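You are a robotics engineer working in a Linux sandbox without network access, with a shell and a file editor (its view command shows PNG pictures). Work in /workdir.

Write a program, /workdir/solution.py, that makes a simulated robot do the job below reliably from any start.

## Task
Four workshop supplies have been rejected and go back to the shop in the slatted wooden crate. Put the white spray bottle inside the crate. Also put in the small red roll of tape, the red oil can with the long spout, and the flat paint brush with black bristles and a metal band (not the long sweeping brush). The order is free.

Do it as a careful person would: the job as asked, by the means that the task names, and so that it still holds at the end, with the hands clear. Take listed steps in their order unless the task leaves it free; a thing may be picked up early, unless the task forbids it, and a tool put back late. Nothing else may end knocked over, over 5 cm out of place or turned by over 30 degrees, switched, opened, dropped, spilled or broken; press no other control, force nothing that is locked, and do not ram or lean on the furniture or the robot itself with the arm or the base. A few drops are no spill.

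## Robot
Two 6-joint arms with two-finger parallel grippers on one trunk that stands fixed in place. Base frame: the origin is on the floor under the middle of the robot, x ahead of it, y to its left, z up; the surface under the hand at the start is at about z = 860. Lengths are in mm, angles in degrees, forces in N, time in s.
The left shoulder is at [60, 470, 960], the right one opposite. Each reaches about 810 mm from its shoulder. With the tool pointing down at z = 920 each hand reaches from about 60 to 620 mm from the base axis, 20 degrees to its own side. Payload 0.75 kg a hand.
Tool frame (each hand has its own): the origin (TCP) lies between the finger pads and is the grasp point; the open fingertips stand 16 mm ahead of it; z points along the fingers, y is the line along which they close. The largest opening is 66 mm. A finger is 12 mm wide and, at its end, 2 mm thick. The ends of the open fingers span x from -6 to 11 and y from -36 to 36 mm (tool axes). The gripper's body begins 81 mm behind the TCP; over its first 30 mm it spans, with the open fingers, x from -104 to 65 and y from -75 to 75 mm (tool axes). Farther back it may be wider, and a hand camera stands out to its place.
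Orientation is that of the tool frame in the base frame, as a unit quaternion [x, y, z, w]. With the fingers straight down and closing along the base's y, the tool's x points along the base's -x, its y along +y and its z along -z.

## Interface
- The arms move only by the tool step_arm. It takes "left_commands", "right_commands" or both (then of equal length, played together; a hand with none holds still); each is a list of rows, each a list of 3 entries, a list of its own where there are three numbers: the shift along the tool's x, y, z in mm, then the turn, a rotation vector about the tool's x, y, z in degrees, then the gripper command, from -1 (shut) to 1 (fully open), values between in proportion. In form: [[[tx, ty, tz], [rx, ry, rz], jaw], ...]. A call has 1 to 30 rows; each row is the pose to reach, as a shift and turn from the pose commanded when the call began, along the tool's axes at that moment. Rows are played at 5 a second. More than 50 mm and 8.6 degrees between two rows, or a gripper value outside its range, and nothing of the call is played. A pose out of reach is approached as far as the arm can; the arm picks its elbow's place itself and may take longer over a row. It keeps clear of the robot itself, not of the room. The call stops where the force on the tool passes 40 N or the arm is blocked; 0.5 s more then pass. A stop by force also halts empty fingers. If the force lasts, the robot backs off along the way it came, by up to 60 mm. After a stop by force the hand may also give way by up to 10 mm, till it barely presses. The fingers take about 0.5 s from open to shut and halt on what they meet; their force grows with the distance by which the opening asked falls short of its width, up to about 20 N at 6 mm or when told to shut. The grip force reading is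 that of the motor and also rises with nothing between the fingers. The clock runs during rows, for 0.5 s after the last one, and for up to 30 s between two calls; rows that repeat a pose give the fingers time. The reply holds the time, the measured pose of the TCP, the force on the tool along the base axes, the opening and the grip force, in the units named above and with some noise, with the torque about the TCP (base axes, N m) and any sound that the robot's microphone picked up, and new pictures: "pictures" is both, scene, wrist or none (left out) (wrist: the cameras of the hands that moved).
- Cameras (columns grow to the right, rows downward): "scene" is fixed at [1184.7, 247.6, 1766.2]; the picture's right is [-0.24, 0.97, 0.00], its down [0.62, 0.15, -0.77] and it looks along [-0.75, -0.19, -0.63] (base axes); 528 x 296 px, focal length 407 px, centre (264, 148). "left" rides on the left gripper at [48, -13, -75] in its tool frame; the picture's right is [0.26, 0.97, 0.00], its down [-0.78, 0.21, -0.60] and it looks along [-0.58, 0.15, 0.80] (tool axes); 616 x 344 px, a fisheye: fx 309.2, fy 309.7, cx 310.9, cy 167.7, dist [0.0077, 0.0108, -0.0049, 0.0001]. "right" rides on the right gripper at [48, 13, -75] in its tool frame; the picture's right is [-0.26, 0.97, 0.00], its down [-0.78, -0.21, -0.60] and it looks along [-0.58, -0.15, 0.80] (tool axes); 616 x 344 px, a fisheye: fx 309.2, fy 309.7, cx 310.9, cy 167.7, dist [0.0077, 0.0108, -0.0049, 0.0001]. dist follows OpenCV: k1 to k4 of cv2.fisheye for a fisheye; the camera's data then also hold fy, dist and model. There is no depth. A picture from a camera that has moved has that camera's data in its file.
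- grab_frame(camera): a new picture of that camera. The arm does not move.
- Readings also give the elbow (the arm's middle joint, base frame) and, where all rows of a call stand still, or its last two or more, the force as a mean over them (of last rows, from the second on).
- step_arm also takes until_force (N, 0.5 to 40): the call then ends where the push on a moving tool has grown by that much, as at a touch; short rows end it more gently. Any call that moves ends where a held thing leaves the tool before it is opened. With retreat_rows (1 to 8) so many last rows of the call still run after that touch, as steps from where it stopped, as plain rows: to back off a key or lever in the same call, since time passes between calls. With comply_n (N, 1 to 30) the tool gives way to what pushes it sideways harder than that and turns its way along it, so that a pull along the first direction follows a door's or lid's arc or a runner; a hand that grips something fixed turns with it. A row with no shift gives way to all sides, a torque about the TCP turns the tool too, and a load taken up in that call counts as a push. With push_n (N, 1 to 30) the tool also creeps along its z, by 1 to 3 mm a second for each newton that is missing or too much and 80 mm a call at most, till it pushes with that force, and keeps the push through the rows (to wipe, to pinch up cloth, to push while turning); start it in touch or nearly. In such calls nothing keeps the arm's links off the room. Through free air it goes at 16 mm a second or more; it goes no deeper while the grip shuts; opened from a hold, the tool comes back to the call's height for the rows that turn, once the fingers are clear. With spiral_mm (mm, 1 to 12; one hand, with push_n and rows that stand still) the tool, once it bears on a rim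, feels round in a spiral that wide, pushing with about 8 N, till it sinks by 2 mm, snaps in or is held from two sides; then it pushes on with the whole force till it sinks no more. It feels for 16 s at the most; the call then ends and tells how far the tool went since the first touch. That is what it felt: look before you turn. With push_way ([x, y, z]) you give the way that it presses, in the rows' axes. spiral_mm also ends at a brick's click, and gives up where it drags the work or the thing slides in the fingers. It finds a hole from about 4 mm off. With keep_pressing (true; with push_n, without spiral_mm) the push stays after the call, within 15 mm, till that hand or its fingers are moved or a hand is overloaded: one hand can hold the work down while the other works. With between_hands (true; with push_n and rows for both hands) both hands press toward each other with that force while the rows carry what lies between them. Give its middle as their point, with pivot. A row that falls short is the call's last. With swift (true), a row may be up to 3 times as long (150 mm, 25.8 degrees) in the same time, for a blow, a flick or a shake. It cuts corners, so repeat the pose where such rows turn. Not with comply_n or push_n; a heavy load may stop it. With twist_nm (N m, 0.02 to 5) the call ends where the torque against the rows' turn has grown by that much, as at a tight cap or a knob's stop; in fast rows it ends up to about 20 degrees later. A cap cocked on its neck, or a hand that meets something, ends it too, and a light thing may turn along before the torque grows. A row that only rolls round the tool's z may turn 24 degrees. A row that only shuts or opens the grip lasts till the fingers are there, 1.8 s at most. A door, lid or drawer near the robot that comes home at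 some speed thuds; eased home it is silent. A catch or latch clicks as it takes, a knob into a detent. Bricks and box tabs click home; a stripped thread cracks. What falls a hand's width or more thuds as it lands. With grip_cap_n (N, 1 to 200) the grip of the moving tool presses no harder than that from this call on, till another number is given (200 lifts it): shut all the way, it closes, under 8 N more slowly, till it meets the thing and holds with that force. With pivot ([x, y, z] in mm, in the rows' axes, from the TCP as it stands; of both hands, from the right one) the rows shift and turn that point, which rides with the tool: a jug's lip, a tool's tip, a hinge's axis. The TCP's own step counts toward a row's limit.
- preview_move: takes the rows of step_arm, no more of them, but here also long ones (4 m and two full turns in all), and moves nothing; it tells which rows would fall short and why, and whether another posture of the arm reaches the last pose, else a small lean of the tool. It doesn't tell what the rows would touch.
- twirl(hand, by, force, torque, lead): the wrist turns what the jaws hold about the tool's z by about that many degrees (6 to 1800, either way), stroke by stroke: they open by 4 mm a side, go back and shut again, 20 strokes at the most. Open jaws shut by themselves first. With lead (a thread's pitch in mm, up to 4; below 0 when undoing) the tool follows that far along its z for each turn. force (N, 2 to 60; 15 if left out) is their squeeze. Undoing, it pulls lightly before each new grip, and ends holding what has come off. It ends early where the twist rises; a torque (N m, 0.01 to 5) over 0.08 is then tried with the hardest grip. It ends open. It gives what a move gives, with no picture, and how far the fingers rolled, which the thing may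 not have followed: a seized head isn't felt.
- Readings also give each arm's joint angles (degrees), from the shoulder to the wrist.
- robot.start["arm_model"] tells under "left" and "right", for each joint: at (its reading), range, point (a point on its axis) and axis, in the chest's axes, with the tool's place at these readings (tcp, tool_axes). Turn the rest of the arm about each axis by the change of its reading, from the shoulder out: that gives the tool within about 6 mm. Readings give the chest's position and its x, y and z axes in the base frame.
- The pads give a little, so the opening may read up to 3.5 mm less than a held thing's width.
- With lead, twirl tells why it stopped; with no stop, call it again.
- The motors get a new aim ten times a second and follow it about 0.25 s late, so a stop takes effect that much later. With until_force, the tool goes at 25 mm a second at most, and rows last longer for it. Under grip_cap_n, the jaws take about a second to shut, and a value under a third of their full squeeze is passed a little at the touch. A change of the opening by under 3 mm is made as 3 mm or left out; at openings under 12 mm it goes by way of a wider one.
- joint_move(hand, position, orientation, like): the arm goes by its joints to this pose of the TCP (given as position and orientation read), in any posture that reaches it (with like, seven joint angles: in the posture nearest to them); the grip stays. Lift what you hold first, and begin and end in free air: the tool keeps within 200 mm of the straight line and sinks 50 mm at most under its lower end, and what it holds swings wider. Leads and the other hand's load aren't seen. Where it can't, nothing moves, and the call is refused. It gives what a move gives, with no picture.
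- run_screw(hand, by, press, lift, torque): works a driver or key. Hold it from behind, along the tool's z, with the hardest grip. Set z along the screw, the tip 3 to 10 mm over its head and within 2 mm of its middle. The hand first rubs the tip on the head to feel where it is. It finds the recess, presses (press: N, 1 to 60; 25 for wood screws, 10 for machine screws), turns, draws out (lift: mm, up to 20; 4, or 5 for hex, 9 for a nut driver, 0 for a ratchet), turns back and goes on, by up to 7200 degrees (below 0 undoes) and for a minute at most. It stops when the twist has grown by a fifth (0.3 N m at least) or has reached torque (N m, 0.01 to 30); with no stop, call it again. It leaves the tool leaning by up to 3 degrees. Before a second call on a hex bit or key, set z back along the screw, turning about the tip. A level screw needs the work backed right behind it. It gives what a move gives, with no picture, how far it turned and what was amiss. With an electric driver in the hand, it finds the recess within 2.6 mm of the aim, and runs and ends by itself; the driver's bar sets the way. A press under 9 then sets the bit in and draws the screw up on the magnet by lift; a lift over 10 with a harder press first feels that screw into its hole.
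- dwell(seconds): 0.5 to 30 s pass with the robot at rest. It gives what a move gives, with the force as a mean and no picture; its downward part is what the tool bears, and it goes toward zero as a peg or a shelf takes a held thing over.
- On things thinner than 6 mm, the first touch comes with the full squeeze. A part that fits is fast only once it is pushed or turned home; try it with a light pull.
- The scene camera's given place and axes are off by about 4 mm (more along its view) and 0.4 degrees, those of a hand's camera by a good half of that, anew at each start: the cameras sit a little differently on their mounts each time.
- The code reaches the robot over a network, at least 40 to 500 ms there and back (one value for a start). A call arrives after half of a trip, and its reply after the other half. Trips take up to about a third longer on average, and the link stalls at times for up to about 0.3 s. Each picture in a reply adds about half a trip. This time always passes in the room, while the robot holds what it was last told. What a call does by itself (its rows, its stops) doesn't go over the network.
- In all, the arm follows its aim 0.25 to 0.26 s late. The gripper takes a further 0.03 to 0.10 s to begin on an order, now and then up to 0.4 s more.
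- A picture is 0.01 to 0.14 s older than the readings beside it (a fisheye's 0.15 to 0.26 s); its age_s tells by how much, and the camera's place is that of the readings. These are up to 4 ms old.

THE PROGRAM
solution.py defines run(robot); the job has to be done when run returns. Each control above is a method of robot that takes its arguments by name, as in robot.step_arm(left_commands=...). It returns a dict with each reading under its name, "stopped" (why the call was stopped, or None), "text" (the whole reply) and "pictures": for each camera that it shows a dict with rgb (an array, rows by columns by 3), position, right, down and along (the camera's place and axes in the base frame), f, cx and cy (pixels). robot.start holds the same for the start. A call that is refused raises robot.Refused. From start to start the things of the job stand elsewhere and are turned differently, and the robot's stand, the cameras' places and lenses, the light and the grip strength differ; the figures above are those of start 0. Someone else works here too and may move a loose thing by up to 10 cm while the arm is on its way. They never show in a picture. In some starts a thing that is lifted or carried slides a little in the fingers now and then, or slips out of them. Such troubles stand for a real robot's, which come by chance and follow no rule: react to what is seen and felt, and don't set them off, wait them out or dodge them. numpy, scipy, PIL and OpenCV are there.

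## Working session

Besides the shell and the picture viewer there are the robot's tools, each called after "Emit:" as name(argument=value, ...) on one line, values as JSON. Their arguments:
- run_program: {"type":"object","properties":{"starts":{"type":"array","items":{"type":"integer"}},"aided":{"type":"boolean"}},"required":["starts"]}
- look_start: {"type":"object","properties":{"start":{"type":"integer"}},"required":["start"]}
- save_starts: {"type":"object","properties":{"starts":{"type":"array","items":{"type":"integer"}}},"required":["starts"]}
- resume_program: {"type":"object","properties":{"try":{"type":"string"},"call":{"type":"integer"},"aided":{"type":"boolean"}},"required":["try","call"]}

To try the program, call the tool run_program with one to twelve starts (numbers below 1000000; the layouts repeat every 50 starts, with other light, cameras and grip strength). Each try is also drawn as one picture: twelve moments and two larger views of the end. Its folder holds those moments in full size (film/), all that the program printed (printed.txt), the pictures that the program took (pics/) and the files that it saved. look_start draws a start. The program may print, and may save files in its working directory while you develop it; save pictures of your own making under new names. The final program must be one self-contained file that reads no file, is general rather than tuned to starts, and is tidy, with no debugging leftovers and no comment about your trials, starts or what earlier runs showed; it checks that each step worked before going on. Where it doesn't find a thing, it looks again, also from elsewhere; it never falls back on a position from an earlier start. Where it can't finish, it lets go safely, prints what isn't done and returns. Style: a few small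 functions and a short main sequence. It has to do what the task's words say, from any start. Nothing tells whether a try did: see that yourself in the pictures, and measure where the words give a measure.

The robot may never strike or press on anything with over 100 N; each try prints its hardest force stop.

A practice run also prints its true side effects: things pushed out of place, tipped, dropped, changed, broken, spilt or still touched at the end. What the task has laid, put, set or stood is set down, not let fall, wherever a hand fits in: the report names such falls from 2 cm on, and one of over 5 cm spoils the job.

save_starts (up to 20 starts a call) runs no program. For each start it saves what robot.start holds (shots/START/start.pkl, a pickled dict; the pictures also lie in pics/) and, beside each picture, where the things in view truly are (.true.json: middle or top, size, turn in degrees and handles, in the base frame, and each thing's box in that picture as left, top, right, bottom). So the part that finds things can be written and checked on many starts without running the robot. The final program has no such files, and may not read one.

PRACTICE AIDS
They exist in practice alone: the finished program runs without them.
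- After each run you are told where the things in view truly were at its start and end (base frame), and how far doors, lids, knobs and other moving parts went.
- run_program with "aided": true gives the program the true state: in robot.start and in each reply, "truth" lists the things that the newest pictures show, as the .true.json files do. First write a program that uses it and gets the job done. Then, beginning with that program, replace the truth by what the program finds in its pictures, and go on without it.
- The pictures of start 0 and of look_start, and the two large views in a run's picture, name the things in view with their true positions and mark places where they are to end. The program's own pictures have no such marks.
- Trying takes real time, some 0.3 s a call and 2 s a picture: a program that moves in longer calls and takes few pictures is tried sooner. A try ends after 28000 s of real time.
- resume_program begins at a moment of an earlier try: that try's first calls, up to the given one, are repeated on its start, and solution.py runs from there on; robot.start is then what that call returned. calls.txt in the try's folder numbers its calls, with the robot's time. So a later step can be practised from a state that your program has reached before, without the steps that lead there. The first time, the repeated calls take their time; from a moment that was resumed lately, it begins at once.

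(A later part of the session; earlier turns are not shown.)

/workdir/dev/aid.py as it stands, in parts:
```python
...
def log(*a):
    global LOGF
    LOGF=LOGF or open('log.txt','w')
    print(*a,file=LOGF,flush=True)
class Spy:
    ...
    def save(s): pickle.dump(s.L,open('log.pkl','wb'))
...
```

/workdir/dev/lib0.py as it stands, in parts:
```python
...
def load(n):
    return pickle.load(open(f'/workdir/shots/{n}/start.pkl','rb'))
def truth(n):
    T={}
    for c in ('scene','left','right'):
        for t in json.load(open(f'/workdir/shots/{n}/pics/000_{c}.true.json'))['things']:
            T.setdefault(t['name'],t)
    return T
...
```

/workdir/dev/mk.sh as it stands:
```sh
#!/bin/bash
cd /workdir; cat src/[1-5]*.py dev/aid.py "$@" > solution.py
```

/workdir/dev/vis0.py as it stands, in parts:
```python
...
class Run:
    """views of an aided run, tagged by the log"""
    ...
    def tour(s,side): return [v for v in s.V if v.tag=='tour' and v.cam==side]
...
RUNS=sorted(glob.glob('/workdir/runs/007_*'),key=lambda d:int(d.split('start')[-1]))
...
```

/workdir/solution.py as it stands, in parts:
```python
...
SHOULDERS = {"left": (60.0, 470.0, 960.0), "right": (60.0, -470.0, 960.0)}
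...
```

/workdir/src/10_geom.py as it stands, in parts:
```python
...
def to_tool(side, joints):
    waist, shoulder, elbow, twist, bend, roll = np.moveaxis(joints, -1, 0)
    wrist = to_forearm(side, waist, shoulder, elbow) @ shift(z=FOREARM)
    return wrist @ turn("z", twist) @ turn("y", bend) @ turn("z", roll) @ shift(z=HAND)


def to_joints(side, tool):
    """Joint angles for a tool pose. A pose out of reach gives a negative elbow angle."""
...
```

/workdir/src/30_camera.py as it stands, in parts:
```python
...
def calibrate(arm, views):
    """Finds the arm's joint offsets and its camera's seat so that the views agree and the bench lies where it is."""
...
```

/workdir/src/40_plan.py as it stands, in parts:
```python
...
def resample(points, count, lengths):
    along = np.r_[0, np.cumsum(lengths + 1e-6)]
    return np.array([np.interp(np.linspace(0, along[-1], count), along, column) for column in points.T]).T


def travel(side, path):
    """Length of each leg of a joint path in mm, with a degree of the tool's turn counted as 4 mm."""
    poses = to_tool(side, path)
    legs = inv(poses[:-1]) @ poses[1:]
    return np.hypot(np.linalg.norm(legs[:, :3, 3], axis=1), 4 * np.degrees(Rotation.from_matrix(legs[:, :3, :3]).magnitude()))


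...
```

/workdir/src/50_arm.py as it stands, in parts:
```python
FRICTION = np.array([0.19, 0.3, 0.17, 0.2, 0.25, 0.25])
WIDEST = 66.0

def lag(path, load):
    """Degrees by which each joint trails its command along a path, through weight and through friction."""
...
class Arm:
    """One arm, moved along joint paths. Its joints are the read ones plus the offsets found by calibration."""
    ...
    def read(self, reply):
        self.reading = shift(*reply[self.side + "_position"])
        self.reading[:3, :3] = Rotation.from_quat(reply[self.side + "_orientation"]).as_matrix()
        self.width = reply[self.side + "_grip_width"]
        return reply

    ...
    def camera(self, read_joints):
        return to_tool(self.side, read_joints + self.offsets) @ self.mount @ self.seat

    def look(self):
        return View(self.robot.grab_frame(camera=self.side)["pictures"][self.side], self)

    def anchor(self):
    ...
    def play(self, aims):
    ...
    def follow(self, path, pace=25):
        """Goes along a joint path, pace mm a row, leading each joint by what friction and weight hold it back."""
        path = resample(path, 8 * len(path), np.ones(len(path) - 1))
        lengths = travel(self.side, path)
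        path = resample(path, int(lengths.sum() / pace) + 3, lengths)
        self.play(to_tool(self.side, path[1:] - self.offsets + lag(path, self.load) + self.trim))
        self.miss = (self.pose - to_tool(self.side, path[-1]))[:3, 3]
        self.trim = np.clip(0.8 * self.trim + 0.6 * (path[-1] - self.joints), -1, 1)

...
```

View /workdir/view/a.png

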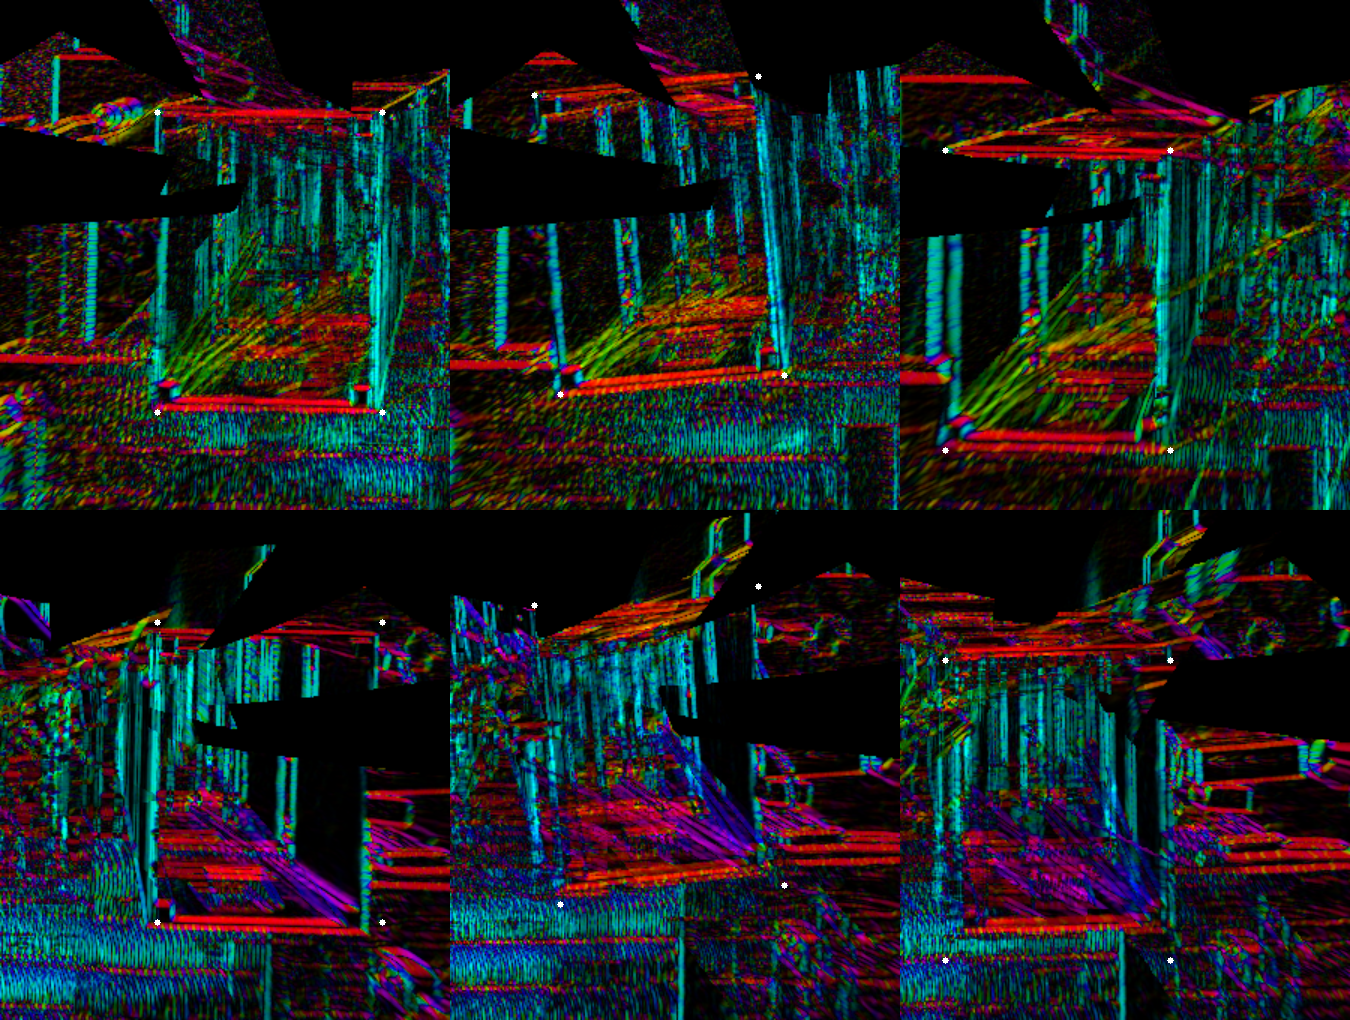

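View /workdir/view/b.png

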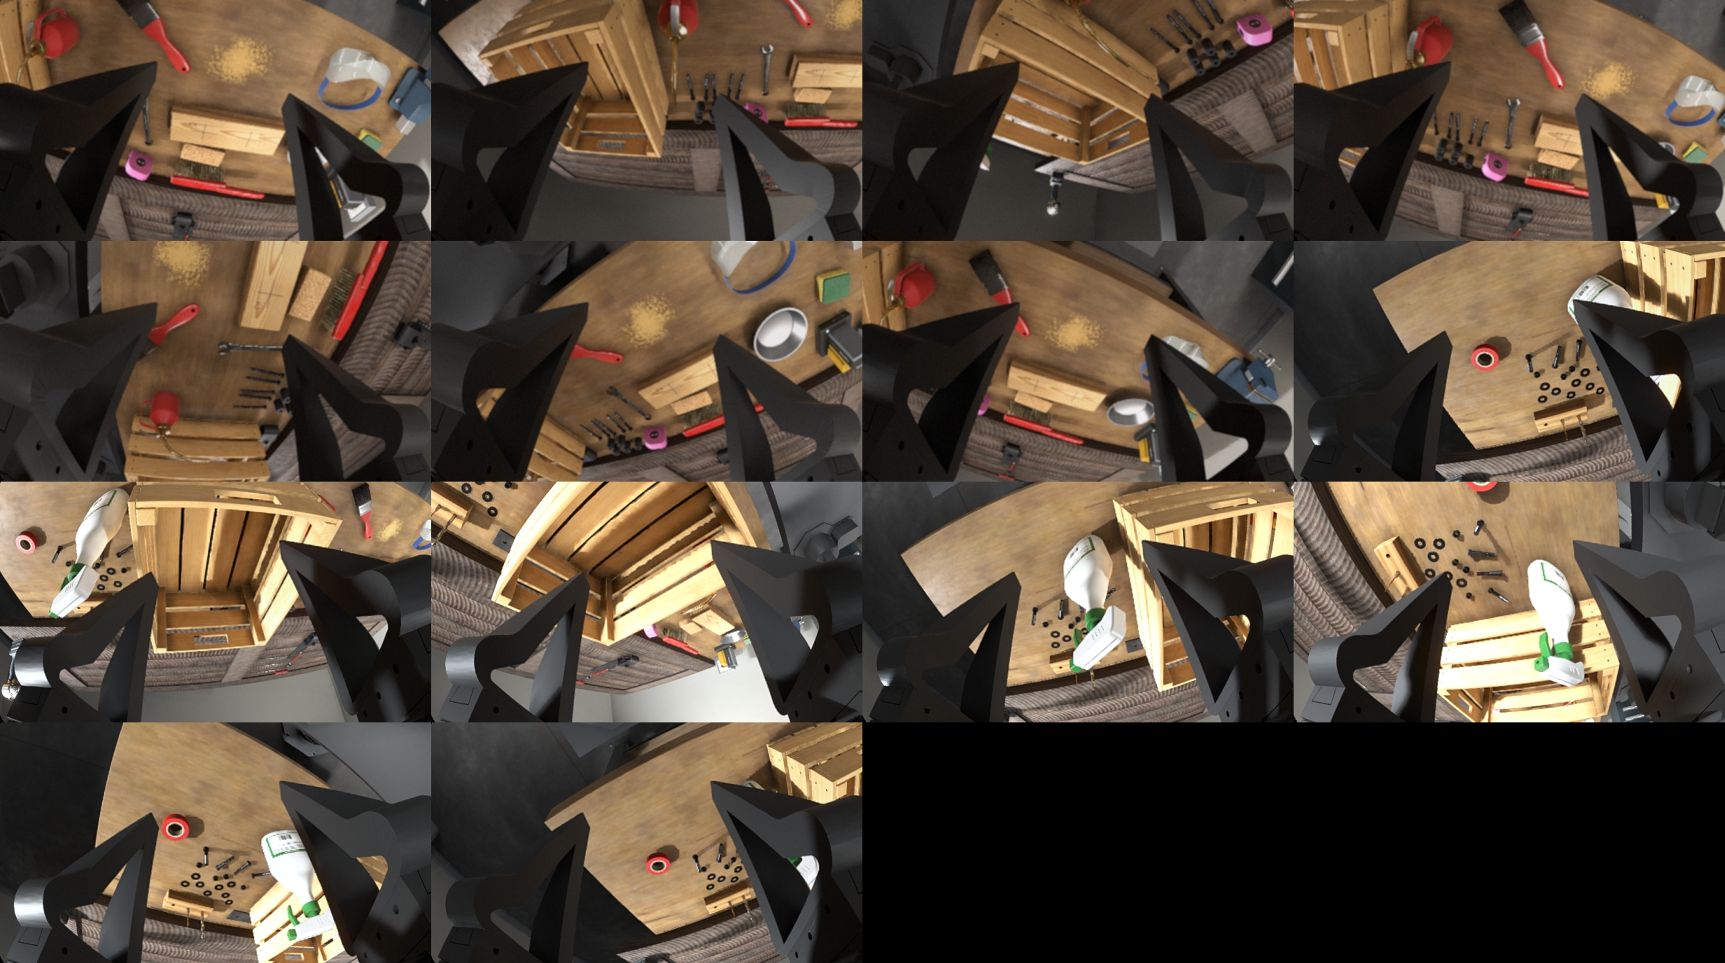

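```bash
cd /workdir/dev; export OMP_NUM_THREADS=1; cat ba.py; cat > vis3.py <<'E'
from vis0 import *
for d in RUNS:
    R=Run(d)
    for side,arm in R.arms.items():
        calibrate(arm,R.tour(side)); print(R.n,side[0],*calibrate.info, R.tour(side)[0].focal, R.tour(side)[0].centre)
E
python vis3.py; python - <<'E'
import pickle
L=pickle.load(open('/workdir/runs/007_start17/log.pkl','rb'))
for n,kw,r in L[:40]:
    if n=='grab_frame':
        p=list(r['pictures'].values())[0]; print(n,kw,r.get('time'),{k:v for k,v in p.items() if k in('age_s','position')})
    else: print(n,r['time'],r['left_position'],r['right_position'])
E
```

```text
import sys; sys.path.insert(0,'/workdir/dev')
from lib0 import *
from scipy.optimize import least_squares
from scipy.sparse import lil_matrix
def finger_mask(side):
    m=np.full((344,616),255,np.uint8)
    P=np.array([[105,344],[130,230],[160,150],[205,145],[325,98],[425,195],[520,205],[545,260],[520,344]])
    if side=='right': P=np.c_[621-P[:,0],P[:,1]]
    cv2.fillPoly(m,[P.astype(np.int32)],0); return m
def feats(p,side):
    g=cv2.cvtColor(p['rgb'],cv2.COLOR_RGB2GRAY); g=cv2.resize(g,None,fx=2,fy=2,interpolation=cv2.INTER_CUBIC)
    m=cv2.resize(finger_mask(side),None,fx=2,fy=2) if side!='scene' else None
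    k,d=cv2.SIFT_create(1500,contrastThreshold=.015).detectAndCompute(g,m)
    d=np.sqrt(d/d.sum(1,keepdims=True))
    return (np.array([x.pt for x in k])-.5)/2,d
def ba(pics,tcps,sides,verbose=0):
    F=[feats(p,s) for p,s in zip(pics,sides)]; D=[rays(p,f[0]) for p,f in zip(pics,F)]; C=np.array([p['position'] for p in pics])
    par={}
    def find(a):
        while par.setdefault(a,a)!=a: a=par[a]
        return a
    for i in range(len(pics)):
        for j in range(i):
            S=F[i][1]@F[j][1].T; dist=np.sqrt(np.maximum(2-2*S,0)); o=np.argsort(dist,1)[:,:2]; k=np.arange(len(o))
            ok=(dist[k,o[:,0]]<.75*dist[k,o[:,1]])&(dist.argmin(0)[o[:,0]]==k)
            a,b=k[ok],o[ok,0]
            if len(a)<15: continue
            ca,cb=D[i][a]@axes(pics[i]).T,D[j][b]@axes(pics[j]).T
            E,m=cv2.findEssentialMat(ca[:,:2]/ca[:,2:],cb[:,:2]/cb[:,2:],np.eye(3),cv2.RANSAC,.999,.004)
            if m is None or m.sum()<15: continue
            for x,y in zip(a[m[:,0]>0],b[m[:,0]>0]): par[find((i,x))]=find((j,y))
    G={}
    for a in list(par): G.setdefault(find(a),[]).append(a)
    ci,pi,dd,X=[],[],[],[]
    for g in G.values():
        if len(g)<3 or len({a for a,_ in g})<len(g): continue
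        A=np.array([np.eye(3)-np.outer(D[a][b],D[a][b]) for a,b in g]); c=C[[a for a,_ in g]]
        if np.linalg.eigvalsh(A.mean(0))[0]<.008: continue
        x=np.linalg.solve(A.sum(0),np.einsum('nij,nj->i',A,c))
        v=x-c; v/=np.linalg.norm(v,axis=1,keepdims=True)
        if (v*np.array([D[a][b] for a,b in g])).sum(1).min()<.99 or np.linalg.norm(x-c,axis=1).min()<120: continue
        for a,b in g: ci.append(a); pi.append(len(X)); dd.append(D[a][b])
        X.append(x)
    ci,pi,dd,X=map(np.array,(ci,pi,dd,X)); n=len(pics); tc=np.array(tcps)
    x=np.zeros((n,6))
    for it in range(60):
        R=Rot.from_rotvec(x[:,:3],degrees=True); c=tc+R.apply(C-tc)+x[:,3:]
        d=R[ci].apply(dd); v=X[pi]-c[ci]; L=np.linalg.norm(v,axis=1,keepdims=True); u=v/L
        r=(u-d)*310; e=np.linalg.norm(r,axis=1); sg=max(.6,20*.8**it); w=1/(1+(e/sg)**2)/.25
        Jx=(np.eye(3)-u[:,:,None]*u[:,None])/L[:,:,None]*310
        sk=lambda a: np.cross(np.eye(3)[None],a[:,None])
        Jr=(np.einsum('nij,njk->nik',Jx,sk((c-tc-x[:,3:])[ci]))+sk(d)*310)*np.pi/180
        Jc=np.concatenate([Jr,-Jx],2)
        U=np.zeros((n,6,6)); np.add.at(U,ci,np.einsum('n,nij,nik->njk',w,Jc,Jc))
        V=np.zeros((len(X),3,3)); np.add.at(V,pi,np.einsum('n,nij,nik->njk',w,Jx,Jx)); V+=np.eye(3)*1e-5
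        W=np.zeros((n,len(X),6,3)); W[ci,pi]=np.einsum('n,nij,nik->njk',w,Jc,Jx)
        gc=np.zeros((n,6)); np.add.at(gc,ci,np.einsum('n,nij,ni->nj',w,Jc,r)); gx=np.zeros((len(X),3)); np.add.at(gx,pi,np.einsum('n,nij,ni->nj',w,Jx,r))
        pr=np.array([1/25]*3+[1/25]*3); U+=np.diag(pr); gc+=pr*x
        Vi=np.linalg.inv(V); WV=np.einsum('cpij,pjk->cpik',W,Vi)
        S=-(WV.transpose(0,2,1,3).reshape(n*6,-1)@W.transpose(0,2,1,3).reshape(n*6,-1).T)
        for k in range(n): S[6*k:6*k+6,6*k:6*k+6]+=U[k]
        dc=-np.linalg.solve(S,(gc-np.einsum('cpik,pk->ci',WV,gx)).ravel()).reshape(n,6)
        X=X-np.einsum('pjk,pk->pj',Vi,gx+np.einsum('cpij,ci->pj',W,dc)); x=x+dc
    good=e<1.5
    return x,X,np.bincount(ci[good],minlength=n),np.median(e),np.bincount(pi[good],minlength=len(X))
if __name__=='__main__':
    L=[e for e in pickle.load(open(sys.argv[1]+'/log.pkl','rb')) if e['tag']=='cal' and 'state' in e]
    pics=[e['r']['pictures'][e['side']] for e in L]; tc=[e['state'][e['side']+'_position'] for e in L]
    x,X,cnt,med,pc=ba(pics,tc,[e['side'] for e in L])
    print(len(X),med)
    h=np.histogram(X[pc>=3,2],np.arange(836,890,3)); print(h)
    for e,a,c in zip(L,x,cnt):
        R=Rot.from_quat(e['state'][e['side']+'_orientation'])
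        print(e['side'][0],c,'q',np.array(e['state'][e['side']+'_joint angles']).round()[[0,1,3,4,5,6]],'rot world',a[:3],'tool',R.inv().apply(a[:3]),'shift',a[3:])
    pickle.dump((x,X,pc),open(sys.argv[1]+'/ba.pkl','wb'))
3 l [ 0.   0.5 -0.9 -2.   0.6  1.6 -0.   0.1  0.1  1.1 -0.5 -0.3] 1098 661 172 [309.2 309.7] [310.9 167.7]
3 r [-0.   0.1 -0.2 -3.1 -0.5 -0.1  0.3 -0.1 -0.  -0.9 -0.8  2. ] 1780 1263 167 [309.2 309.7] [310.9 167.7]
4 l [ 0.   0.5 -0.4 -2.4 -1.6 -0.8 -0.4  0.1  0.   3.2 -0.4  0.9] 1259 408 112 [309.2 309.7] [310.9 167.7]
4 r [ 0.   1.1 -0.   2.4 -2.8  0.3  0.3 -0.2 -0.1 -0.7 -2.3 -2.3] 1317 603 204 [309.2 309.7] [310.9 167.7]
6 l [-0.   0.3  0.   1.6 -1.2 -2.2  0.2  0.2  0.1  0.2 -1.3 -1.9] 1788 471 3 [309.2 309.7] [310.9 167.7]
6 r [ 0.  -0.4 -0.   0.2  0.7 -3.9  0.3 -0.  -0.1 -0.4 -0.5 -0.4] 1450 429 93 [309.2 309.7] [310.9 167.7]
7 l [-0.   0.6 -0.8  3.5  1.5 -0.4 -0.   0.   0.   0.4  1.  -5.4] 2017 1559 824 [309.2 309.7] [310.9 167.7]
7 r [-0.   0.4 -0.9  1.2  0.7 -4.3  0.3  0.  -0.1  0.1 -1.  -1.6] 1770 1203 319 [309.2 309.7] [310.9 167.7]
9 l [ 0.  -0.2  0.2  0.6  2.3  1.   0.1  0.1  0.   1.7  0.2  0.8] 1293 948 397 [309.2 309.7] [310.9 167.7]
9 r [ 0.   0.9 -0.4  1.2 -1.6  0.2  0.1  0.2  0.1  1.3 -2.5  2.5] 1599 1074 456 [309.2 309.7] [310.9 167.7]
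10 l [-0.   1.4 -1.7 -2.3  0.  -0.  -0.   0.2  0.1  0.9 -0.3 -3.9] 2094 1586 622 [309.2 309.7] [310.9 167.7]
10 r [-0.   0.1 -0.8 -3.8  0.4  4.2  0.5 -0.   0.   1.3 -2.5 -3.5] 1772 1003 220 [309.2 309.7] [310.9 167.7]
11 l [ 0.   0.5 -0.5  0.9 -1.1 -3.2 -0.1  0.1 -0.   1.8 -1.1 -1.1] 1145 337 37 [309.2 309.7] [310.9 167.7]
11 r [ 0.  -0.1 -0.3 -0.2  0.6  0.4  0.3  0.1  0.1  0.4 -2.  -2. ] 1150 334 50 [309.2 309.7] [310.9 167.7]
17 l [ 0.   0.6 -1.3 -1.4 -0.6  0.5 -0.3 -0.  -0.  -0.4 -2.4 -1.9] 2037 1576 754 [309.2 309.7] [310.9 167.7]
17 r [-0.   0.9 -0.2  3.   2.1  3.5  0.3 -0.1 -0.   1.4 -2.4 -3.4] 1331 839 212 [309.2 309.7] [310.9 167.7]
joint_move 0.8 [300.5, 470.5, 1157.8] [300.3, -470.4, 1158.6]
joint_move 1.7 [300.5, 470.5, 1157.6] [300.3, -470.4, 1158.5]
grab_frame {'camera': 'scene'} None {'position': array([1220.2,  -26. , 1824.4]), 'age_s': 0.097}
step_arm 3.3 [300.8, 469.7, 1201.2] [300.3, -470.4, 1158.2]
grab_frame {'camera': 'left'} None {'position': array([ 253. ,  457.5, 1276.4]), 'age_s': 0.169}
step_arm 6.2 [278.4, 161.0, 1239.2] [300.5, -470.3, 1157.8]
grab_frame {'camera': 'left'} None {'position': array([ 209. ,  181.9, 1292.6]), 'age_s': 0.185}
step_arm 8.5 [391.0, 213.7, 1233.0] [300.5, -470.3, 1157.5]
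grab_frame {'camera': 'left'} None {'position': array([ 350.3,  273. , 1286.9]), 'age_s': 0.175}
step_arm 11.4 [274.6, 315.5, 1215.6] [300.3, -470.4, 1157.2]
grab_frame {'camera': 'left'} None {'position': array([ 219.8,  308.2, 1286.4]), 'age_s': 0.155}
step_arm 14.9 [443.2, 558.2, 1199.2] [300.3, -470.4, 1157.0]
grab_frame {'camera': 'left'} None {'position': array([ 426.7,  606.1, 1274. ]), 'age_s': 0.16}
step_arm 17.4 [258.7, 618.8, 1195.8] [300.4, -470.4, 1156.8]
grab_frame {'camera': 'left'} None {'position': array([ 215. ,  643.7, 1269.8]), 'age_s': 0.167}
step_arm 20.1 [183.8, 472.0, 1201.2] [300.4, -470.4, 1156.7]
grab_frame {'camera': 'left'} None {'position': array([ 133.4,  450.7, 1272.3]), 'age_s': 0.174}
step_arm 21.6 [183.3, 471.1, 1200.7] [301.4, -470.7, 1200.8]
grab_frame {'camera': 'right'} None {'position': array([ 254.1, -457.3, 1276.8]), 'age_s': 0.18}
step_arm 24.6 [182.9, 471.1, 1200.3] [278.3, -161.6, 1241.7]
grab_frame {'camera': 'right'} None {'position': array([ 209. , -182.4, 1295.3]), 'age_s': 0.173}
step_arm 26.9 [182.6, 471.2, 1200.3] [390.5, -213.3, 1231.6]
grab_frame {'camera': 'right'} None {'position': array([ 350.8, -272.3, 1285.9]), 'age_s': 0.183}
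step_arm 29.7 [182.4, 471.2, 1200.2] [275.6, -315.4, 1215.5]
grab_frame {'camera': 'right'} None {'position': array([ 221.4, -307.7, 1287. ]), 'age_s': 0.189}
step_arm 33.2 [182.1, 471.0, 1200.1] [441.9, -556.0, 1199.7]
grab_frame {'camera': 'right'} None {'position': array([ 426.1, -602.7, 1274.8]), 'age_s': 0.185}
step_arm 35.9 [182.2, 471.0, 1199.9] [259.9, -622.3, 1196.1]
grab_frame {'camera': 'right'} None {'position': array([ 217.3, -646.4, 1271.5]), 'age_s': 0.188}
step_arm 38.6 [182.1, 471.0, 1199.9] [182.3, -470.5, 1199.8]
grab_frame {'camera': 'right'} None {'position': array([ 132.2, -449.4, 1271.4]), 'age_s': 0.194}
grab_frame {'camera': 'scene'} None {'position': array([1220.2,  -26. , 1824.4]), 'age_s': 0.055}
step_arm 48.8 [181.5, 470.8, 1199.9] [483.5, -601.2, 940.2]
grab_frame {'camera': 'right'} None {'position': array([ 437.4, -572.2, 1011.5]), 'age_s': 0.181}
step_arm 52.3 [181.4, 470.8, 1200.0] [459.4, -532.7, 941.0]
grab_frame {'camera': 'right'} None {'position': array([ 406. , -511.3, 1010.5]), 'age_s': 0.187}
step_arm 55.5 [181.3, 470.8, 1200.0] [417.1, -551.2, 939.9]
grab_frame {'camera': 'right'} None {'position': array([ 368.5, -522.2, 1009.8]), 'age_s': 0.203}
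step_arm 57.5 [181.2, 470.8, 1200.0] [421.9, -554.2, 894.7]
step_arm 58.7 [181.2, 470.8, 1200.0] [421.9, -554.5, 880.5]
```

```bash
cd /workdir/dev; export OMP_NUM_THREADS=1; cat > tour2.py <<'E'
from vis0 import *
class S: start=load(0)
a=Arm(S,'left')
Q=np.array([(0,-5,68,0,117,0),(-36,-3,63,0,114,-35),(-60,12,44,10,105,-30),(-33,22,32,-10,108,30),
(-50,28,30,0,118,-90),(-52,14,24,0,118,-150),(-52,22,24,-30,116,-60),(-52,22,24,30,116,60),(-50,28,30,0,118,90),(-52,14,24,0,118,150),(-25,0,36,0,118,150),(5,0,30,0,118,150),
(13,24,34,0,118,105),(37,-4,68,0,116,82),(10,-10,60,35,112,60),(-15,-10,60,-35,112,-60),(-20,10,50,0,118,-110),(-10,-10,40,0,118,-140),(0,-27,83,0,120,-10)],float)
for q in Q:
    c=a.camera(q); t=to_tool('left',q); d=c[:3,2]
    print(q,'tcp',t[:3,3].round(),'cam',c[:3,3].round(),'hit',(c[:3,3]+d*(860-c[2,3])/d[2]).round())
E
python tour2.py
```

```text
[  0.  -5.  68.   0. 117.   0.] tcp [ 301.  470. 1201.] cam [ 253.  458. 1276.] hit [551. 537. 860.]
[-36.  -3.  63.   0. 114. -35.] tcp [ 274.  314. 1217.] cam [ 220.  307. 1288.] hit [584. 361. 860.]
[-60.  12.  44.  10. 105. -30.] tcp [ 277.  161. 1240.] cam [ 209.  183. 1294.] hit [837. -11. 860.]
[-33.  22.  32. -10. 108.  30.] tcp [ 392.  215. 1232.] cam [ 352.  274. 1286.] hit [ 717. -253.  860.]
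[-50.  28.  30.   0. 118. -90.] tcp [ 325.  154. 1190.] cam [ 293.  118. 1265.] hit [482. 340. 860.]
[ -52.   14.   24.    0.  118. -150.] tcp [ 269.  202. 1311.] cam [ 267.  184. 1398.] hit [267. 324. 860.]
[-52.  22.  24. -30. 116. -60.] tcp [ 220.  119. 1279.] cam [ 189.  152. 1356.] hit [425. -52. 860.]
[-52.  22.  24.  30. 116.  60.] tcp [ 362.  229. 1279.] cam [ 316.  270. 1344.] hit [667. -80. 860.]
[-50.  28.  30.   0. 118.  90.] tcp [ 325.  154. 1190.] cam [ 350.  198. 1263.] hit [193. -72. 860.]
[-52.  14.  24.   0. 118. 150.] tcp [ 269.  202. 1311.] cam [ 297.  222. 1393.] hit [ 81.  97. 860.]
[-25.   0.  36.   0. 118. 150.] tcp [ 299.  358. 1329.] cam [ 312.  390. 1411.] hit [190. 166. 860.]
[  5.   0.  30.   0. 118. 150.] tcp [ 315.  492. 1356.] cam [ 302.  526. 1438.] hit [369. 262. 860.]
[ 13.  24.  34.   0. 118. 105.] tcp [ 443.  558. 1199.] cam [ 427.  605. 1274.] hit [524. 312. 860.]
[ 37.  -4.  68.   0. 116.  82.] tcp [ 258.  619. 1197.] cam [ 216.  644. 1272.] hit [480. 491. 860.]
[ 10. -10.  60.  35. 112.  60.] tcp [ 255.  612. 1290.] cam [ 200.  584. 1354.] hit [668. 790. 860.]
[-15. -10.  60. -35. 112. -60.] tcp [ 242.  311. 1290.] cam [ 200.  326. 1367.] hit [496. 253. 860.]
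[ -20.   10.   50.    0.  118. -110.] tcp [ 361.  361. 1211.] cam [ 371.  314. 1287.] hit [304. 611. 860.]
[ -10.  -10.   40.    0.  118. -140.] tcp [ 260.  435. 1351.] cam [ 254.  415. 1438.] hit [262. 567. 860.]
[  0. -27.  83.   0. 120. -10.] tcp [ 184.  470. 1201.] cam [ 134.  449. 1272.] hit [455. 585. 860.]
```

```bash
cd /workdir; python - <<'E'
p='src/50_arm.py'; s=open(p).read()
s=s.replace('''    def look(self):
''','''    def look(self):
        self.read(self.robot.dwell(seconds=0.7))
''')
open(p,'w').write(s)
E
cat > dev/e5.py <<'E'
def run(robot):
    robot=Spy(robot)
    try: job(robot)
    except Exception as e:
        import traceback; log(traceback.format_exc()); print('crash',e)
    finally: robot.save()
TOUR=np.array([(0,-5,68,0,117,0),(-36,-3,63,0,114,-35),(-60,12,44,10,105,-30),(-33,22,32,-10,108,30),
(-50,28,30,0,118,-90),(-52,14,24,0,118,-150),(-52,22,24,-30,116,-60),(-52,22,24,30,116,60),(-50,28,30,0,118,90),(-52,14,24,0,118,150),(-25,0,36,0,118,150),(5,0,30,0,118,150),
(13,24,34,0,118,105),(37,-4,68,0,116,82),(10,-10,60,35,112,60),(-15,-10,60,-35,112,-60),(-20,10,50,0,118,-110),(-10,-10,40,0,118,-140),(0,-27,83,0,120,-10),
(10,5,90,0,85,0),(10,20,100,0,60,60),(15,35,70,0,70,100),(0,-5,68,0,117,0)],float)
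def job(robot):
    arms={s:Arm(robot,s) for s in SHOULDERS}
    for s,arm in arms.items():
        for q in TOUR:
            arm.follow(np.array([arm.joints,q*(1 if s=='left' else np.array([-1,1,1,-1,1,-1]))]),40); arm.look(); log('M tour')
E
dev/mk.sh dev/e5.py; cd dev; python - <<'E'
from vis0 import *
for q in [(10,5,90,0,85,0),(10,20,100,0,60,60),(15,35,70,0,70,100)]: print(to_tool('left',np.array(q,float))[:3,3])
for n in (3,9,17): print({k:v['centre'] for k,v in lib0.truth(n).items() if k in('spray bottle','oil can')})
E
```

```text
[ 380.6  526.5 1038.6]
[418.9 533.3 897.5]
[526.2 594.9 933.7]
{'spray bottle': [327.0, -175.0, 995.0], 'oil can': [403.0, 321.0, 953.0]}
{'spray bottle': [361.0, -268.0, 995.0], 'oil can': [454.0, 238.0, 953.0]}
{'spray bottle': [427.0, -330.0, 995.0], 'oil can': [442.0, 128.0, 953.0]}
```

```bash
cd /workdir; sed -i 's/(10,20,100,0,60,60),(15,35,70,0,70,100)/(12,12,92,0,68,60),(15,30,65,0,82,100)/' dev/e5.py; dev/mk.sh dev/e5.py; cd dev; python - <<'E'
from vis0 import *
for q in [(12,12,92,0,68,60),(15,30,65,0,82,100)]: print(to_tool('left',np.array(q,float))[:3,3])
E
```

```text
[434.2 549.5 988.6]
[506.5 589.6 999. ]
```

Emit:
run_program(starts=[3,9,17,6], aided=true)

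```text
start 3: the program ran to its end; ended at 16 s after 15 calls; force stops 0; side effects: none; picture: runs/008_start3/film.png
truly, at the start (base frame, mm): spray bottle middle [327.0, -175.0, 995.0], turned 7.0 degrees; wooden crate middle [470.0, 60.0, 965.0], turned -180.0 degrees; insulating tape middle [349.0, -452.0, 869.0], turned -35.0 degrees; oil can middle [403.0, 321.0, 953.0], turned 16.0 degrees; paint brush middle [374.0, 517.0, 868.0], turned 78.0 degrees; 9/16 inch spanner middle [565.0, 495.0, 864.0], turned -172.0 degrees; pine test block middle [535.0, 700.0, 879.0], turned -177.0 degrees; hex bolt middle [503.0, -221.0, 866.0], turned 83.0 degrees; flat washer middle [586.0, -322.0, 861.0], turned -169.0 degrees; lag screw middle [618.0, 427.0, 866.0], turned -93.0 degrees; lag screw middle [618.0, 397.0, 866.0], turned -91.0 degrees
truly, at the end (base frame, mm): spray bottle middle [327.0, -175.0, 995.0], turned 7.0 degrees; wooden crate middle [470.0, 60.0, 965.0], turned -180.0 degrees; insulating tape middle [349.0, -452.0, 869.0], turned -35.0 degrees; oil can middle [403.0, 321.0, 953.0], turned 16.0 degrees; paint brush middle [374.0, 517.0, 868.0], turned 78.0 degrees; hex bolt middle [502.0, -273.0, 866.0], turned -109.0 degrees; flat washer middle [586.0, -322.0, 861.0], turned -169.0 degrees; lag screw middle [618.0, 281.0, 866.0], turned -83.0 degrees; lag screw middle [618.0, 328.0, 866.0], turned -90.0 degrees
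truly, parts that move: spray bottle trigger turns from 0 (shut) to 20 (open) degrees: -0 at the start, -0 to -0 on the way, -0 at the end
crash row 1 steps farther than a row can; nothing moved

start 9: the program ran to its end; ended at 28 s after 21 calls; force stops 0; side effects: none; picture: runs/008_start9/film.png
truly, at the start (base frame, mm): spray bottle middle [361.0, -268.0, 995.0], turned 180.0 degrees; wooden crate middle [434.0, -21.0, 965.0], turned 5.0 degrees; insulating tape middle [485.0, -505.0, 869.0], turned 61.0 degrees; oil can middle [454.0, 238.0, 953.0], turned -175.0 degrees; paint brush middle [350.0, 419.0, 868.0], turned -93.0 degrees; spray bottle trigger middle [397.0, -268.0, 1085.0], turned to -0.0 degrees (shut 0.0, open 20.0); hex bolt middle [482.0, -438.0, 888.0], turned -163.0 degrees; hex bolt middle [502.0, -373.0, 866.0], turned -109.0 degrees; hex nut middle [538.0, -432.0, 864.0], turned 180.0 degrees; hex bolt middle [503.0, -321.0, 866.0], turned 83.0 degrees; pine test block middle [535.0, 600.0, 879.0], turned -177.0 degrees; 9/16 inch spanner middle [565.0, 395.0, 864.0], turned -172.0 degrees; hex nut middle [551.0, -344.0, 864.0], turned -134.0 degrees; hex nut middle [568.0, -369.0, 864.0], turned -157.0 degrees; hex bolt middle [502.0, -254.0, 866.0], turned -143.0 degrees; flat washer middle [586.0, -422.0, 861.0], turned -169.0 degrees
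truly, at the end (base frame, mm): spray bottle middle [361.0, -268.0, 995.0], turned 180.0 degrees; wooden crate middle [434.0, -21.0, 965.0], turned 5.0 degrees; insulating tape middle [485.0, -505.0, 869.0], turned 61.0 degrees; oil can middle [454.0, 238.0, 953.0], turned -175.0 degrees; paint brush middle [350.0, 419.0, 868.0], turned -93.0 degrees; spray bottle trigger middle [397.0, -268.0, 1085.0], turned to -0.0 degrees (shut 0.0, open 20.0); hex bolt middle [482.0, -438.0, 888.0], turned -163.0 degrees; hex bolt middle [502.0, -373.0, 866.0], turned -109.0 degrees; hex nut middle [538.0, -432.0, 864.0], turned 180.0 degrees; hex bolt middle [503.0, -321.0, 866.0], turned 83.0 degrees; hex nut middle [551.0, -344.0, 864.0], turned -134.0 degrees; hex nut middle [568.0, -369.0, 864.0], turned -157.0 degrees; hex bolt middle [502.0, -254.0, 866.0], turned -143.0 degrees; flat washer middle [586.0, -422.0, 861.0], turned -169.0 degrees; flat washer middle [578.0, -311.0, 861.0], turned -125.0 degrees; flat washer middle [614.0, -397.0, 861.0], turned -158.0 degrees
truly, parts that move: spray bottle trigger turns from 0 (shut) to 20 (open) degrees: -0 at the start, -0 to -0 on the way, -0 at the end
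crash row 1 steps farther than a row can; nothing moved

start 17: the program ran to its end; ended at 16 s after 15 calls; force stops 0; side effects: none; picture: runs/008_start17/film.png
truly, at the start (base frame, mm): spray bottle middle [427.0, -330.0, 995.0], turned 124.0 degrees; wooden crate middle [520.0, -90.0, 965.0], turned -180.0 degrees; insulating tape middle [496.0, -582.0, 869.0], turned 144.0 degrees; oil can middle [442.0, 128.0, 953.0], turned 174.0 degrees; paint brush middle [380.0, 350.0, 868.0], turned -134.0 degrees; spray bottle trigger middle [448.0, -360.0, 1085.0], turned to -0.0 degrees (shut 0.0, open 20.0); hex bolt middle [532.0, -488.0, 888.0], turned -163.0 degrees; hex bolt middle [552.0, -423.0, 866.0], turned -109.0 degrees; hex bolt middle [553.0, -371.0, 866.0], turned 83.0 degrees; pine test block middle [585.0, 550.0, 879.0], turned -177.0 degrees; safety goggles middle [370.0, 790.0, 897.0], turned -80.0 degrees; hex nut middle [588.0, -482.0, 864.0], turned 180.0 degrees; hex bolt middle [552.0, -304.0, 866.0], turned -143.0 degrees; hex nut middle [601.0, -394.0, 864.0], turned -134.0 degrees; hex nut middle [618.0, -419.0, 864.0], turned -157.0 degrees; 9/16 inch spanner middle [615.0, 345.0, 864.0], turned -172.0 degrees
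truly, at the end (base frame, mm): spray bottle middle [427.0, -330.0, 995.0], turned 124.0 degrees; wooden crate middle [520.0, -90.0, 965.0], turned -180.0 degrees; insulating tape middle [496.0, -582.0, 869.0], turned 144.0 degrees; oil can middle [442.0, 128.0, 953.0], turned 174.0 degrees; paint brush middle [380.0, 350.0, 868.0], turned -134.0 degrees; spray bottle trigger middle [448.0, -360.0, 1085.0], turned to -0.0 degrees (shut 0.0, open 20.0); hex bolt middle [532.0, -488.0, 888.0], turned -163.0 degrees; hex bolt middle [552.0, -423.0, 866.0], turned -109.0 degrees; hex bolt middle [553.0, -371.0, 866.0], turned 83.0 degrees; hex nut middle [588.0, -482.0, 864.0], turned 180.0 degrees; hex bolt middle [552.0, -304.0, 866.0], turned -143.0 degrees; hex nut middle [601.0, -394.0, 864.0], turned -134.0 degrees; hex nut middle [618.0, -419.0, 864.0], turned -157.0 degrees; flat washer middle [636.0, -472.0, 861.0], turned -169.0 degrees; 9/16 inch spanner middle [615.0, 345.0, 864.0], turned -172.0 degrees
truly, parts that move: spray bottle trigger turns from 0 (shut) to 20 (open) degrees: -0 at the start, -0 to -0 on the way, -0 at the end
crash row 1 steps farther than a row can; nothing moved

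start 6: the program ran to its end; ended at 22 s after 21 calls; force stops 0; side effects: none; picture: runs/008_start6/film.png
truly, at the start (base frame, mm): spray bottle middle [362.0, -276.0, 995.0], turned 160.0 degrees; wooden crate middle [520.0, -40.0, 965.0], turned -180.0 degrees; insulating tape middle [488.0, -535.0, 869.0], turned -82.0 degrees; oil can middle [499.0, 248.0, 953.0], turned 107.0 degrees; paint brush middle [302.0, 332.0, 868.0], turned 112.0 degrees; spray bottle trigger middle [397.0, -288.0, 1085.0], turned to -0.0 degrees (shut 0.0, open 20.0); hex bolt middle [532.0, -438.0, 888.0], turned -163.0 degrees; hex bolt middle [552.0, -373.0, 866.0], turned -109.0 degrees; hex bolt middle [553.0, -321.0, 866.0], turned 83.0 degrees; hex nut middle [588.0, -432.0, 864.0], turned 180.0 degrees; pine test block middle [585.0, 600.0, 879.0], turned -177.0 degrees; 9/16 inch spanner middle [615.0, 395.0, 864.0], turned -172.0 degrees; hex nut middle [601.0, -344.0, 864.0], turned -134.0 degrees; hex bolt middle [552.0, -254.0, 866.0], turned -143.0 degrees; hex nut middle [618.0, -369.0, 864.0], turned -157.0 degrees; safety goggles middle [370.0, 840.0, 897.0], turned -80.0 degrees
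truly, at the end (base frame, mm): spray bottle middle [362.0, -276.0, 995.0], turned 160.0 degrees; wooden crate middle [520.0, -40.0, 965.0], turned -180.0 degrees; insulating tape middle [488.0, -535.0, 869.0], turned -82.0 degrees; oil can middle [499.0, 248.0, 953.0], turned 107.0 degrees; paint brush middle [302.0, 332.0, 868.0], turned 112.0 degrees; spray bottle trigger middle [397.0, -288.0, 1085.0], turned to -0.0 degrees (shut 0.0, open 20.0); hex bolt middle [532.0, -438.0, 888.0], turned -163.0 degrees; hex bolt middle [552.0, -373.0, 866.0], turned -109.0 degrees; hex bolt middle [553.0, -321.0, 866.0], turned 83.0 degrees; hex nut middle [588.0, -432.0, 864.0], turned 180.0 degrees; hex nut middle [601.0, -344.0, 864.0], turned -134.0 degrees; hex bolt middle [552.0, -254.0, 866.0], turned -143.0 degrees; hex nut middle [618.0, -369.0, 864.0], turned -157.0 degrees; flat washer middle [636.0, -422.0, 861.0], turned -169.0 degrees
truly, parts that move: spray bottle trigger turns from 0 (shut) to 20 (open) degrees: -0 at the start, -0 to -0 on the way, -0 at the end
crash row 1 steps farther than a row can; nothing moved
```

```bash
cd /workdir; python - <<'E'
p='src/50_arm.py'; s=open(p).read()
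s=s.replace('''        self.play(to_tool(self.side, path[1:] - self.offsets + lag(path, self.load) + self.trim))
''','''        aims = np.r_[[to_joints(self.side, self.aim)], path[1:] - self.offsets + lag(path, self.load) + self.trim]
        rows = np.ceil(travel(self.side, aims) / LONGEST_ROW + 1e-6)
        self.play(to_tool(self.side, resample(aims, int(rows.sum()) + 1, rows)[1:]))
''').replace("WIDEST = 66.0","WIDEST, LONGEST_ROW = 66.0, 33.0")
open(p,'w').write(s)
E
sed -i 's/,40); arm.look/,30); arm.look/' dev/e5.py; dev/mk.sh dev/e5.py; rm -rf runs/008*
```

```text
(no output)
```

Emit:
run_program(starts=[3,9,17,6], aided=true)

```text
start 3: the program ran to its end; ended at 222 s after 140 calls; force stops 0; side effects: none; picture: runs/009_start3/film.png
truly, at the start (base frame, mm): spray bottle middle [327.0, -175.0, 995.0], turned 7.0 degrees; wooden crate middle [470.0, 60.0, 965.0], turned -180.0 degrees; insulating tape middle [349.0, -452.0, 869.0], turned -35.0 degrees; oil can middle [403.0, 321.0, 953.0], turned 16.0 degrees; paint brush middle [374.0, 517.0, 868.0], turned 78.0 degrees; 9/16 inch spanner middle [565.0, 495.0, 864.0], turned -172.0 degrees; pine test block middle [535.0, 700.0, 879.0], turned -177.0 degrees; hex bolt middle [503.0, -221.0, 866.0], turned 83.0 degrees; flat washer middle [586.0, -322.0, 861.0], turned -169.0 degrees; lag screw middle [618.0, 427.0, 866.0], turned -93.0 degrees; lag screw middle [618.0, 397.0, 866.0], turned -91.0 degrees
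truly, at the end (base frame, mm): spray bottle middle [327.0, -175.0, 995.0], turned 7.0 degrees; wooden crate middle [470.0, 60.0, 965.0], turned -180.0 degrees; insulating tape middle [349.0, -452.0, 869.0], turned -35.0 degrees; oil can middle [403.0, 321.0, 953.0], turned 16.0 degrees; paint brush middle [374.0, 517.0, 868.0], turned 78.0 degrees; spray bottle trigger middle [290.0, -180.0, 1085.0], turned to -0.0 degrees (shut 0.0, open 20.0); 9/16 inch spanner middle [565.0, 495.0, 864.0], turned -172.0 degrees
truly, parts that move: spray bottle trigger turns from 0 (shut) to 20 (open) degrees: -0 at the start, -0 to -0 on the way, -0 at the end

start 9: the program ran to its end; ended at 235 s after 140 calls; force stops 0; side effects: none; picture: runs/009_start9/film.png
truly, at the start (base frame, mm): spray bottle middle [361.0, -268.0, 995.0], turned 180.0 degrees; wooden crate middle [434.0, -21.0, 965.0], turned 5.0 degrees; insulating tape middle [485.0, -505.0, 869.0], turned 61.0 degrees; oil can middle [454.0, 238.0, 953.0], turned -175.0 degrees; paint brush middle [350.0, 419.0, 868.0], turned -93.0 degrees; spray bottle trigger middle [397.0, -268.0, 1085.0], turned to -0.0 degrees (shut 0.0, open 20.0); hex bolt middle [482.0, -438.0, 888.0], turned -163.0 degrees; hex bolt middle [502.0, -373.0, 866.0], turned -109.0 degrees; hex nut middle [538.0, -432.0, 864.0], turned 180.0 degrees; hex bolt middle [503.0, -321.0, 866.0], turned 83.0 degrees; pine test block middle [535.0, 600.0, 879.0], turned -177.0 degrees; 9/16 inch spanner middle [565.0, 395.0, 864.0], turned -172.0 degrees; hex nut middle [551.0, -344.0, 864.0], turned -134.0 degrees; hex nut middle [568.0, -369.0, 864.0], turned -157.0 degrees; hex bolt middle [502.0, -254.0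, 866.0], turned -143.0 degrees; flat washer middle [586.0, -422.0, 861.0], turned -169.0 degrees
truly, at the end (base frame, mm): spray bottle middle [361.0, -268.0, 995.0], turned 180.0 degrees; wooden crate middle [434.0, -21.0, 965.0], turned 5.0 degrees; insulating tape middle [485.0, -505.0, 869.0], turned 61.0 degrees; oil can middle [454.0, 238.0, 953.0], turned -175.0 degrees; paint brush middle [350.0, 419.0, 868.0], turned -93.0 degrees; spray bottle trigger middle [397.0, -268.0, 1085.0], turned to -0.0 degrees (shut 0.0, open 20.0); hex bolt middle [482.0, -438.0, 888.0], turned -163.0 degrees; hex bolt middle [502.0, -373.0, 866.0], turned -109.0 degrees; hex nut middle [538.0, -432.0, 864.0], turned 180.0 degrees; hex bolt middle [503.0, -321.0, 866.0], turned 83.0 degrees; pine test block middle [535.0, 600.0, 879.0], turned -177.0 degrees; 9/16 inch spanner middle [565.0, 395.0, 864.0], turned -172.0 degrees; hex nut middle [551.0, -344.0, 864.0], turned -134.0 degrees; hex nut middle [568.0, -369.0, 864.0], turned -157.0 degrees; hex bolt middle [502.0, -254.0, 866.0], turned -143.0 degrees; flat washer middle [586.0, -422.0, 861.0], turned -169.0 degrees
truly, parts that move: spray bottle trigger turns from 0 (shut) to 20 (open) degrees: -0 at the start, -0 to -0 on the way, -0 at the end

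start 17: the program ran to its end; ended at 215 s after 140 calls; force stops 0; side effects: none; picture: runs/009_start17/film.png
truly, at the start (base frame, mm): spray bottle middle [427.0, -330.0, 995.0], turned 124.0 degrees; wooden crate middle [520.0, -90.0, 965.0], turned -180.0 degrees; insulating tape middle [496.0, -582.0, 869.0], turned 144.0 degrees; oil can middle [442.0, 128.0, 953.0], turned 174.0 degrees; paint brush middle [380.0, 350.0, 868.0], turned -134.0 degrees; spray bottle trigger middle [448.0, -360.0, 1085.0], turned to -0.0 degrees (shut 0.0, open 20.0); hex bolt middle [532.0, -488.0, 888.0], turned -163.0 degrees; hex bolt middle [552.0, -423.0, 866.0], turned -109.0 degrees; hex bolt middle [553.0, -371.0, 866.0], turned 83.0 degrees; pine test block middle [585.0, 550.0, 879.0], turned -177.0 degrees; safety goggles middle [370.0, 790.0, 897.0], turned -80.0 degrees; hex nut middle [588.0, -482.0, 864.0], turned 180.0 degrees; hex bolt middle [552.0, -304.0, 866.0], turned -143.0 degrees; hex nut middle [601.0, -394.0, 864.0], turned -134.0 degrees; hex nut middle [618.0, -419.0, 864.0], turned -157.0 degrees; 9/16 inch spanner middle [615.0, 345.0, 864.0], turned -172.0 degrees
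truly, at the end (base frame, mm): spray bottle middle [427.0, -330.0, 995.0], turned 124.0 degrees; wooden crate middle [520.0, -90.0, 965.0], turned -180.0 degrees; insulating tape middle [496.0, -582.0, 869.0], turned 144.0 degrees; oil can middle [442.0, 128.0, 953.0], turned 174.0 degrees; paint brush middle [380.0, 350.0, 868.0], turned -134.0 degrees; spray bottle trigger middle [448.0, -360.0, 1085.0], turned to -0.0 degrees (shut 0.0, open 20.0); hex bolt middle [532.0, -488.0, 888.0], turned -163.0 degrees; hex bolt middle [552.0, -423.0, 866.0], turned -109.0 degrees; hex bolt middle [553.0, -371.0, 866.0], turned 83.0 degrees; pine test block middle [585.0, 550.0, 879.0], turned -177.0 degrees; hex nut middle [588.0, -482.0, 864.0], turned 180.0 degrees; safety goggles middle [370.0, 790.0, 897.0], turned -80.0 degrees; hex bolt middle [552.0, -304.0, 866.0], turned -143.0 degrees
truly, parts that move: spray bottle trigger turns from 0 (shut) to 20 (open) degrees: -0 at the start, -0 to -0 on the way, -0 at the end

start 6: the program ran to its end; ended at 198 s after 140 calls; force stops 0; side effects: none; picture: runs/009_start6/film.png
truly, at the start (base frame, mm): spray bottle middle [362.0, -276.0, 995.0], turned 160.0 degrees; wooden crate middle [520.0, -40.0, 965.0], turned -180.0 degrees; insulating tape middle [488.0, -535.0, 869.0], turned -82.0 degrees; oil can middle [499.0, 248.0, 953.0], turned 107.0 degrees; paint brush middle [302.0, 332.0, 868.0], turned 112.0 degrees; spray bottle trigger middle [397.0, -288.0, 1085.0], turned to -0.0 degrees (shut 0.0, open 20.0); hex bolt middle [532.0, -438.0, 888.0], turned -163.0 degrees; hex bolt middle [552.0, -373.0, 866.0], turned -109.0 degrees; hex bolt middle [553.0, -321.0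, 866.0], turned 83.0 degrees; hex nut middle [588.0, -432.0, 864.0], turned 180.0 degrees; pine test block middle [585.0, 600.0, 879.0], turned -177.0 degrees; 9/16 inch spanner middle [615.0, 395.0, 864.0], turned -172.0 degrees; hex nut middle [601.0, -344.0, 864.0], turned -134.0 degrees; hex bolt middle [552.0, -254.0, 866.0], turned -143.0 degrees; hex nut middle [618.0, -369.0, 864.0], turned -157.0 degrees; safety goggles middle [370.0, 840.0, 897.0], turned -80.0 degrees
truly, at the end (base frame, mm): spray bottle middle [362.0, -276.0, 995.0], turned 160.0 degrees; wooden crate middle [520.0, -40.0, 965.0], turned -180.0 degrees; insulating tape middle [488.0, -535.0, 869.0], turned -82.0 degrees; oil can middle [499.0, 248.0, 953.0], turned 107.0 degrees; paint brush middle [302.0, 332.0, 868.0], turned 112.0 degrees; spray bottle trigger middle [397.0, -288.0, 1085.0], turned to -0.0 degrees (shut 0.0, open 20.0); hex bolt middle [532.0, -438.0, 888.0], turned -163.0 degrees; hex bolt middle [552.0, -373.0, 866.0], turned -109.0 degrees; hex bolt middle [553.0, -321.0, 866.0], turned 83.0 degrees; hex nut middle [588.0, -432.0, 864.0], turned 180.0 degrees
truly, parts that move: spray bottle trigger turns from 0 (shut) to 20 (open) degrees: -0 at the start, -0 to -0 on the way, -0 at the end
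```

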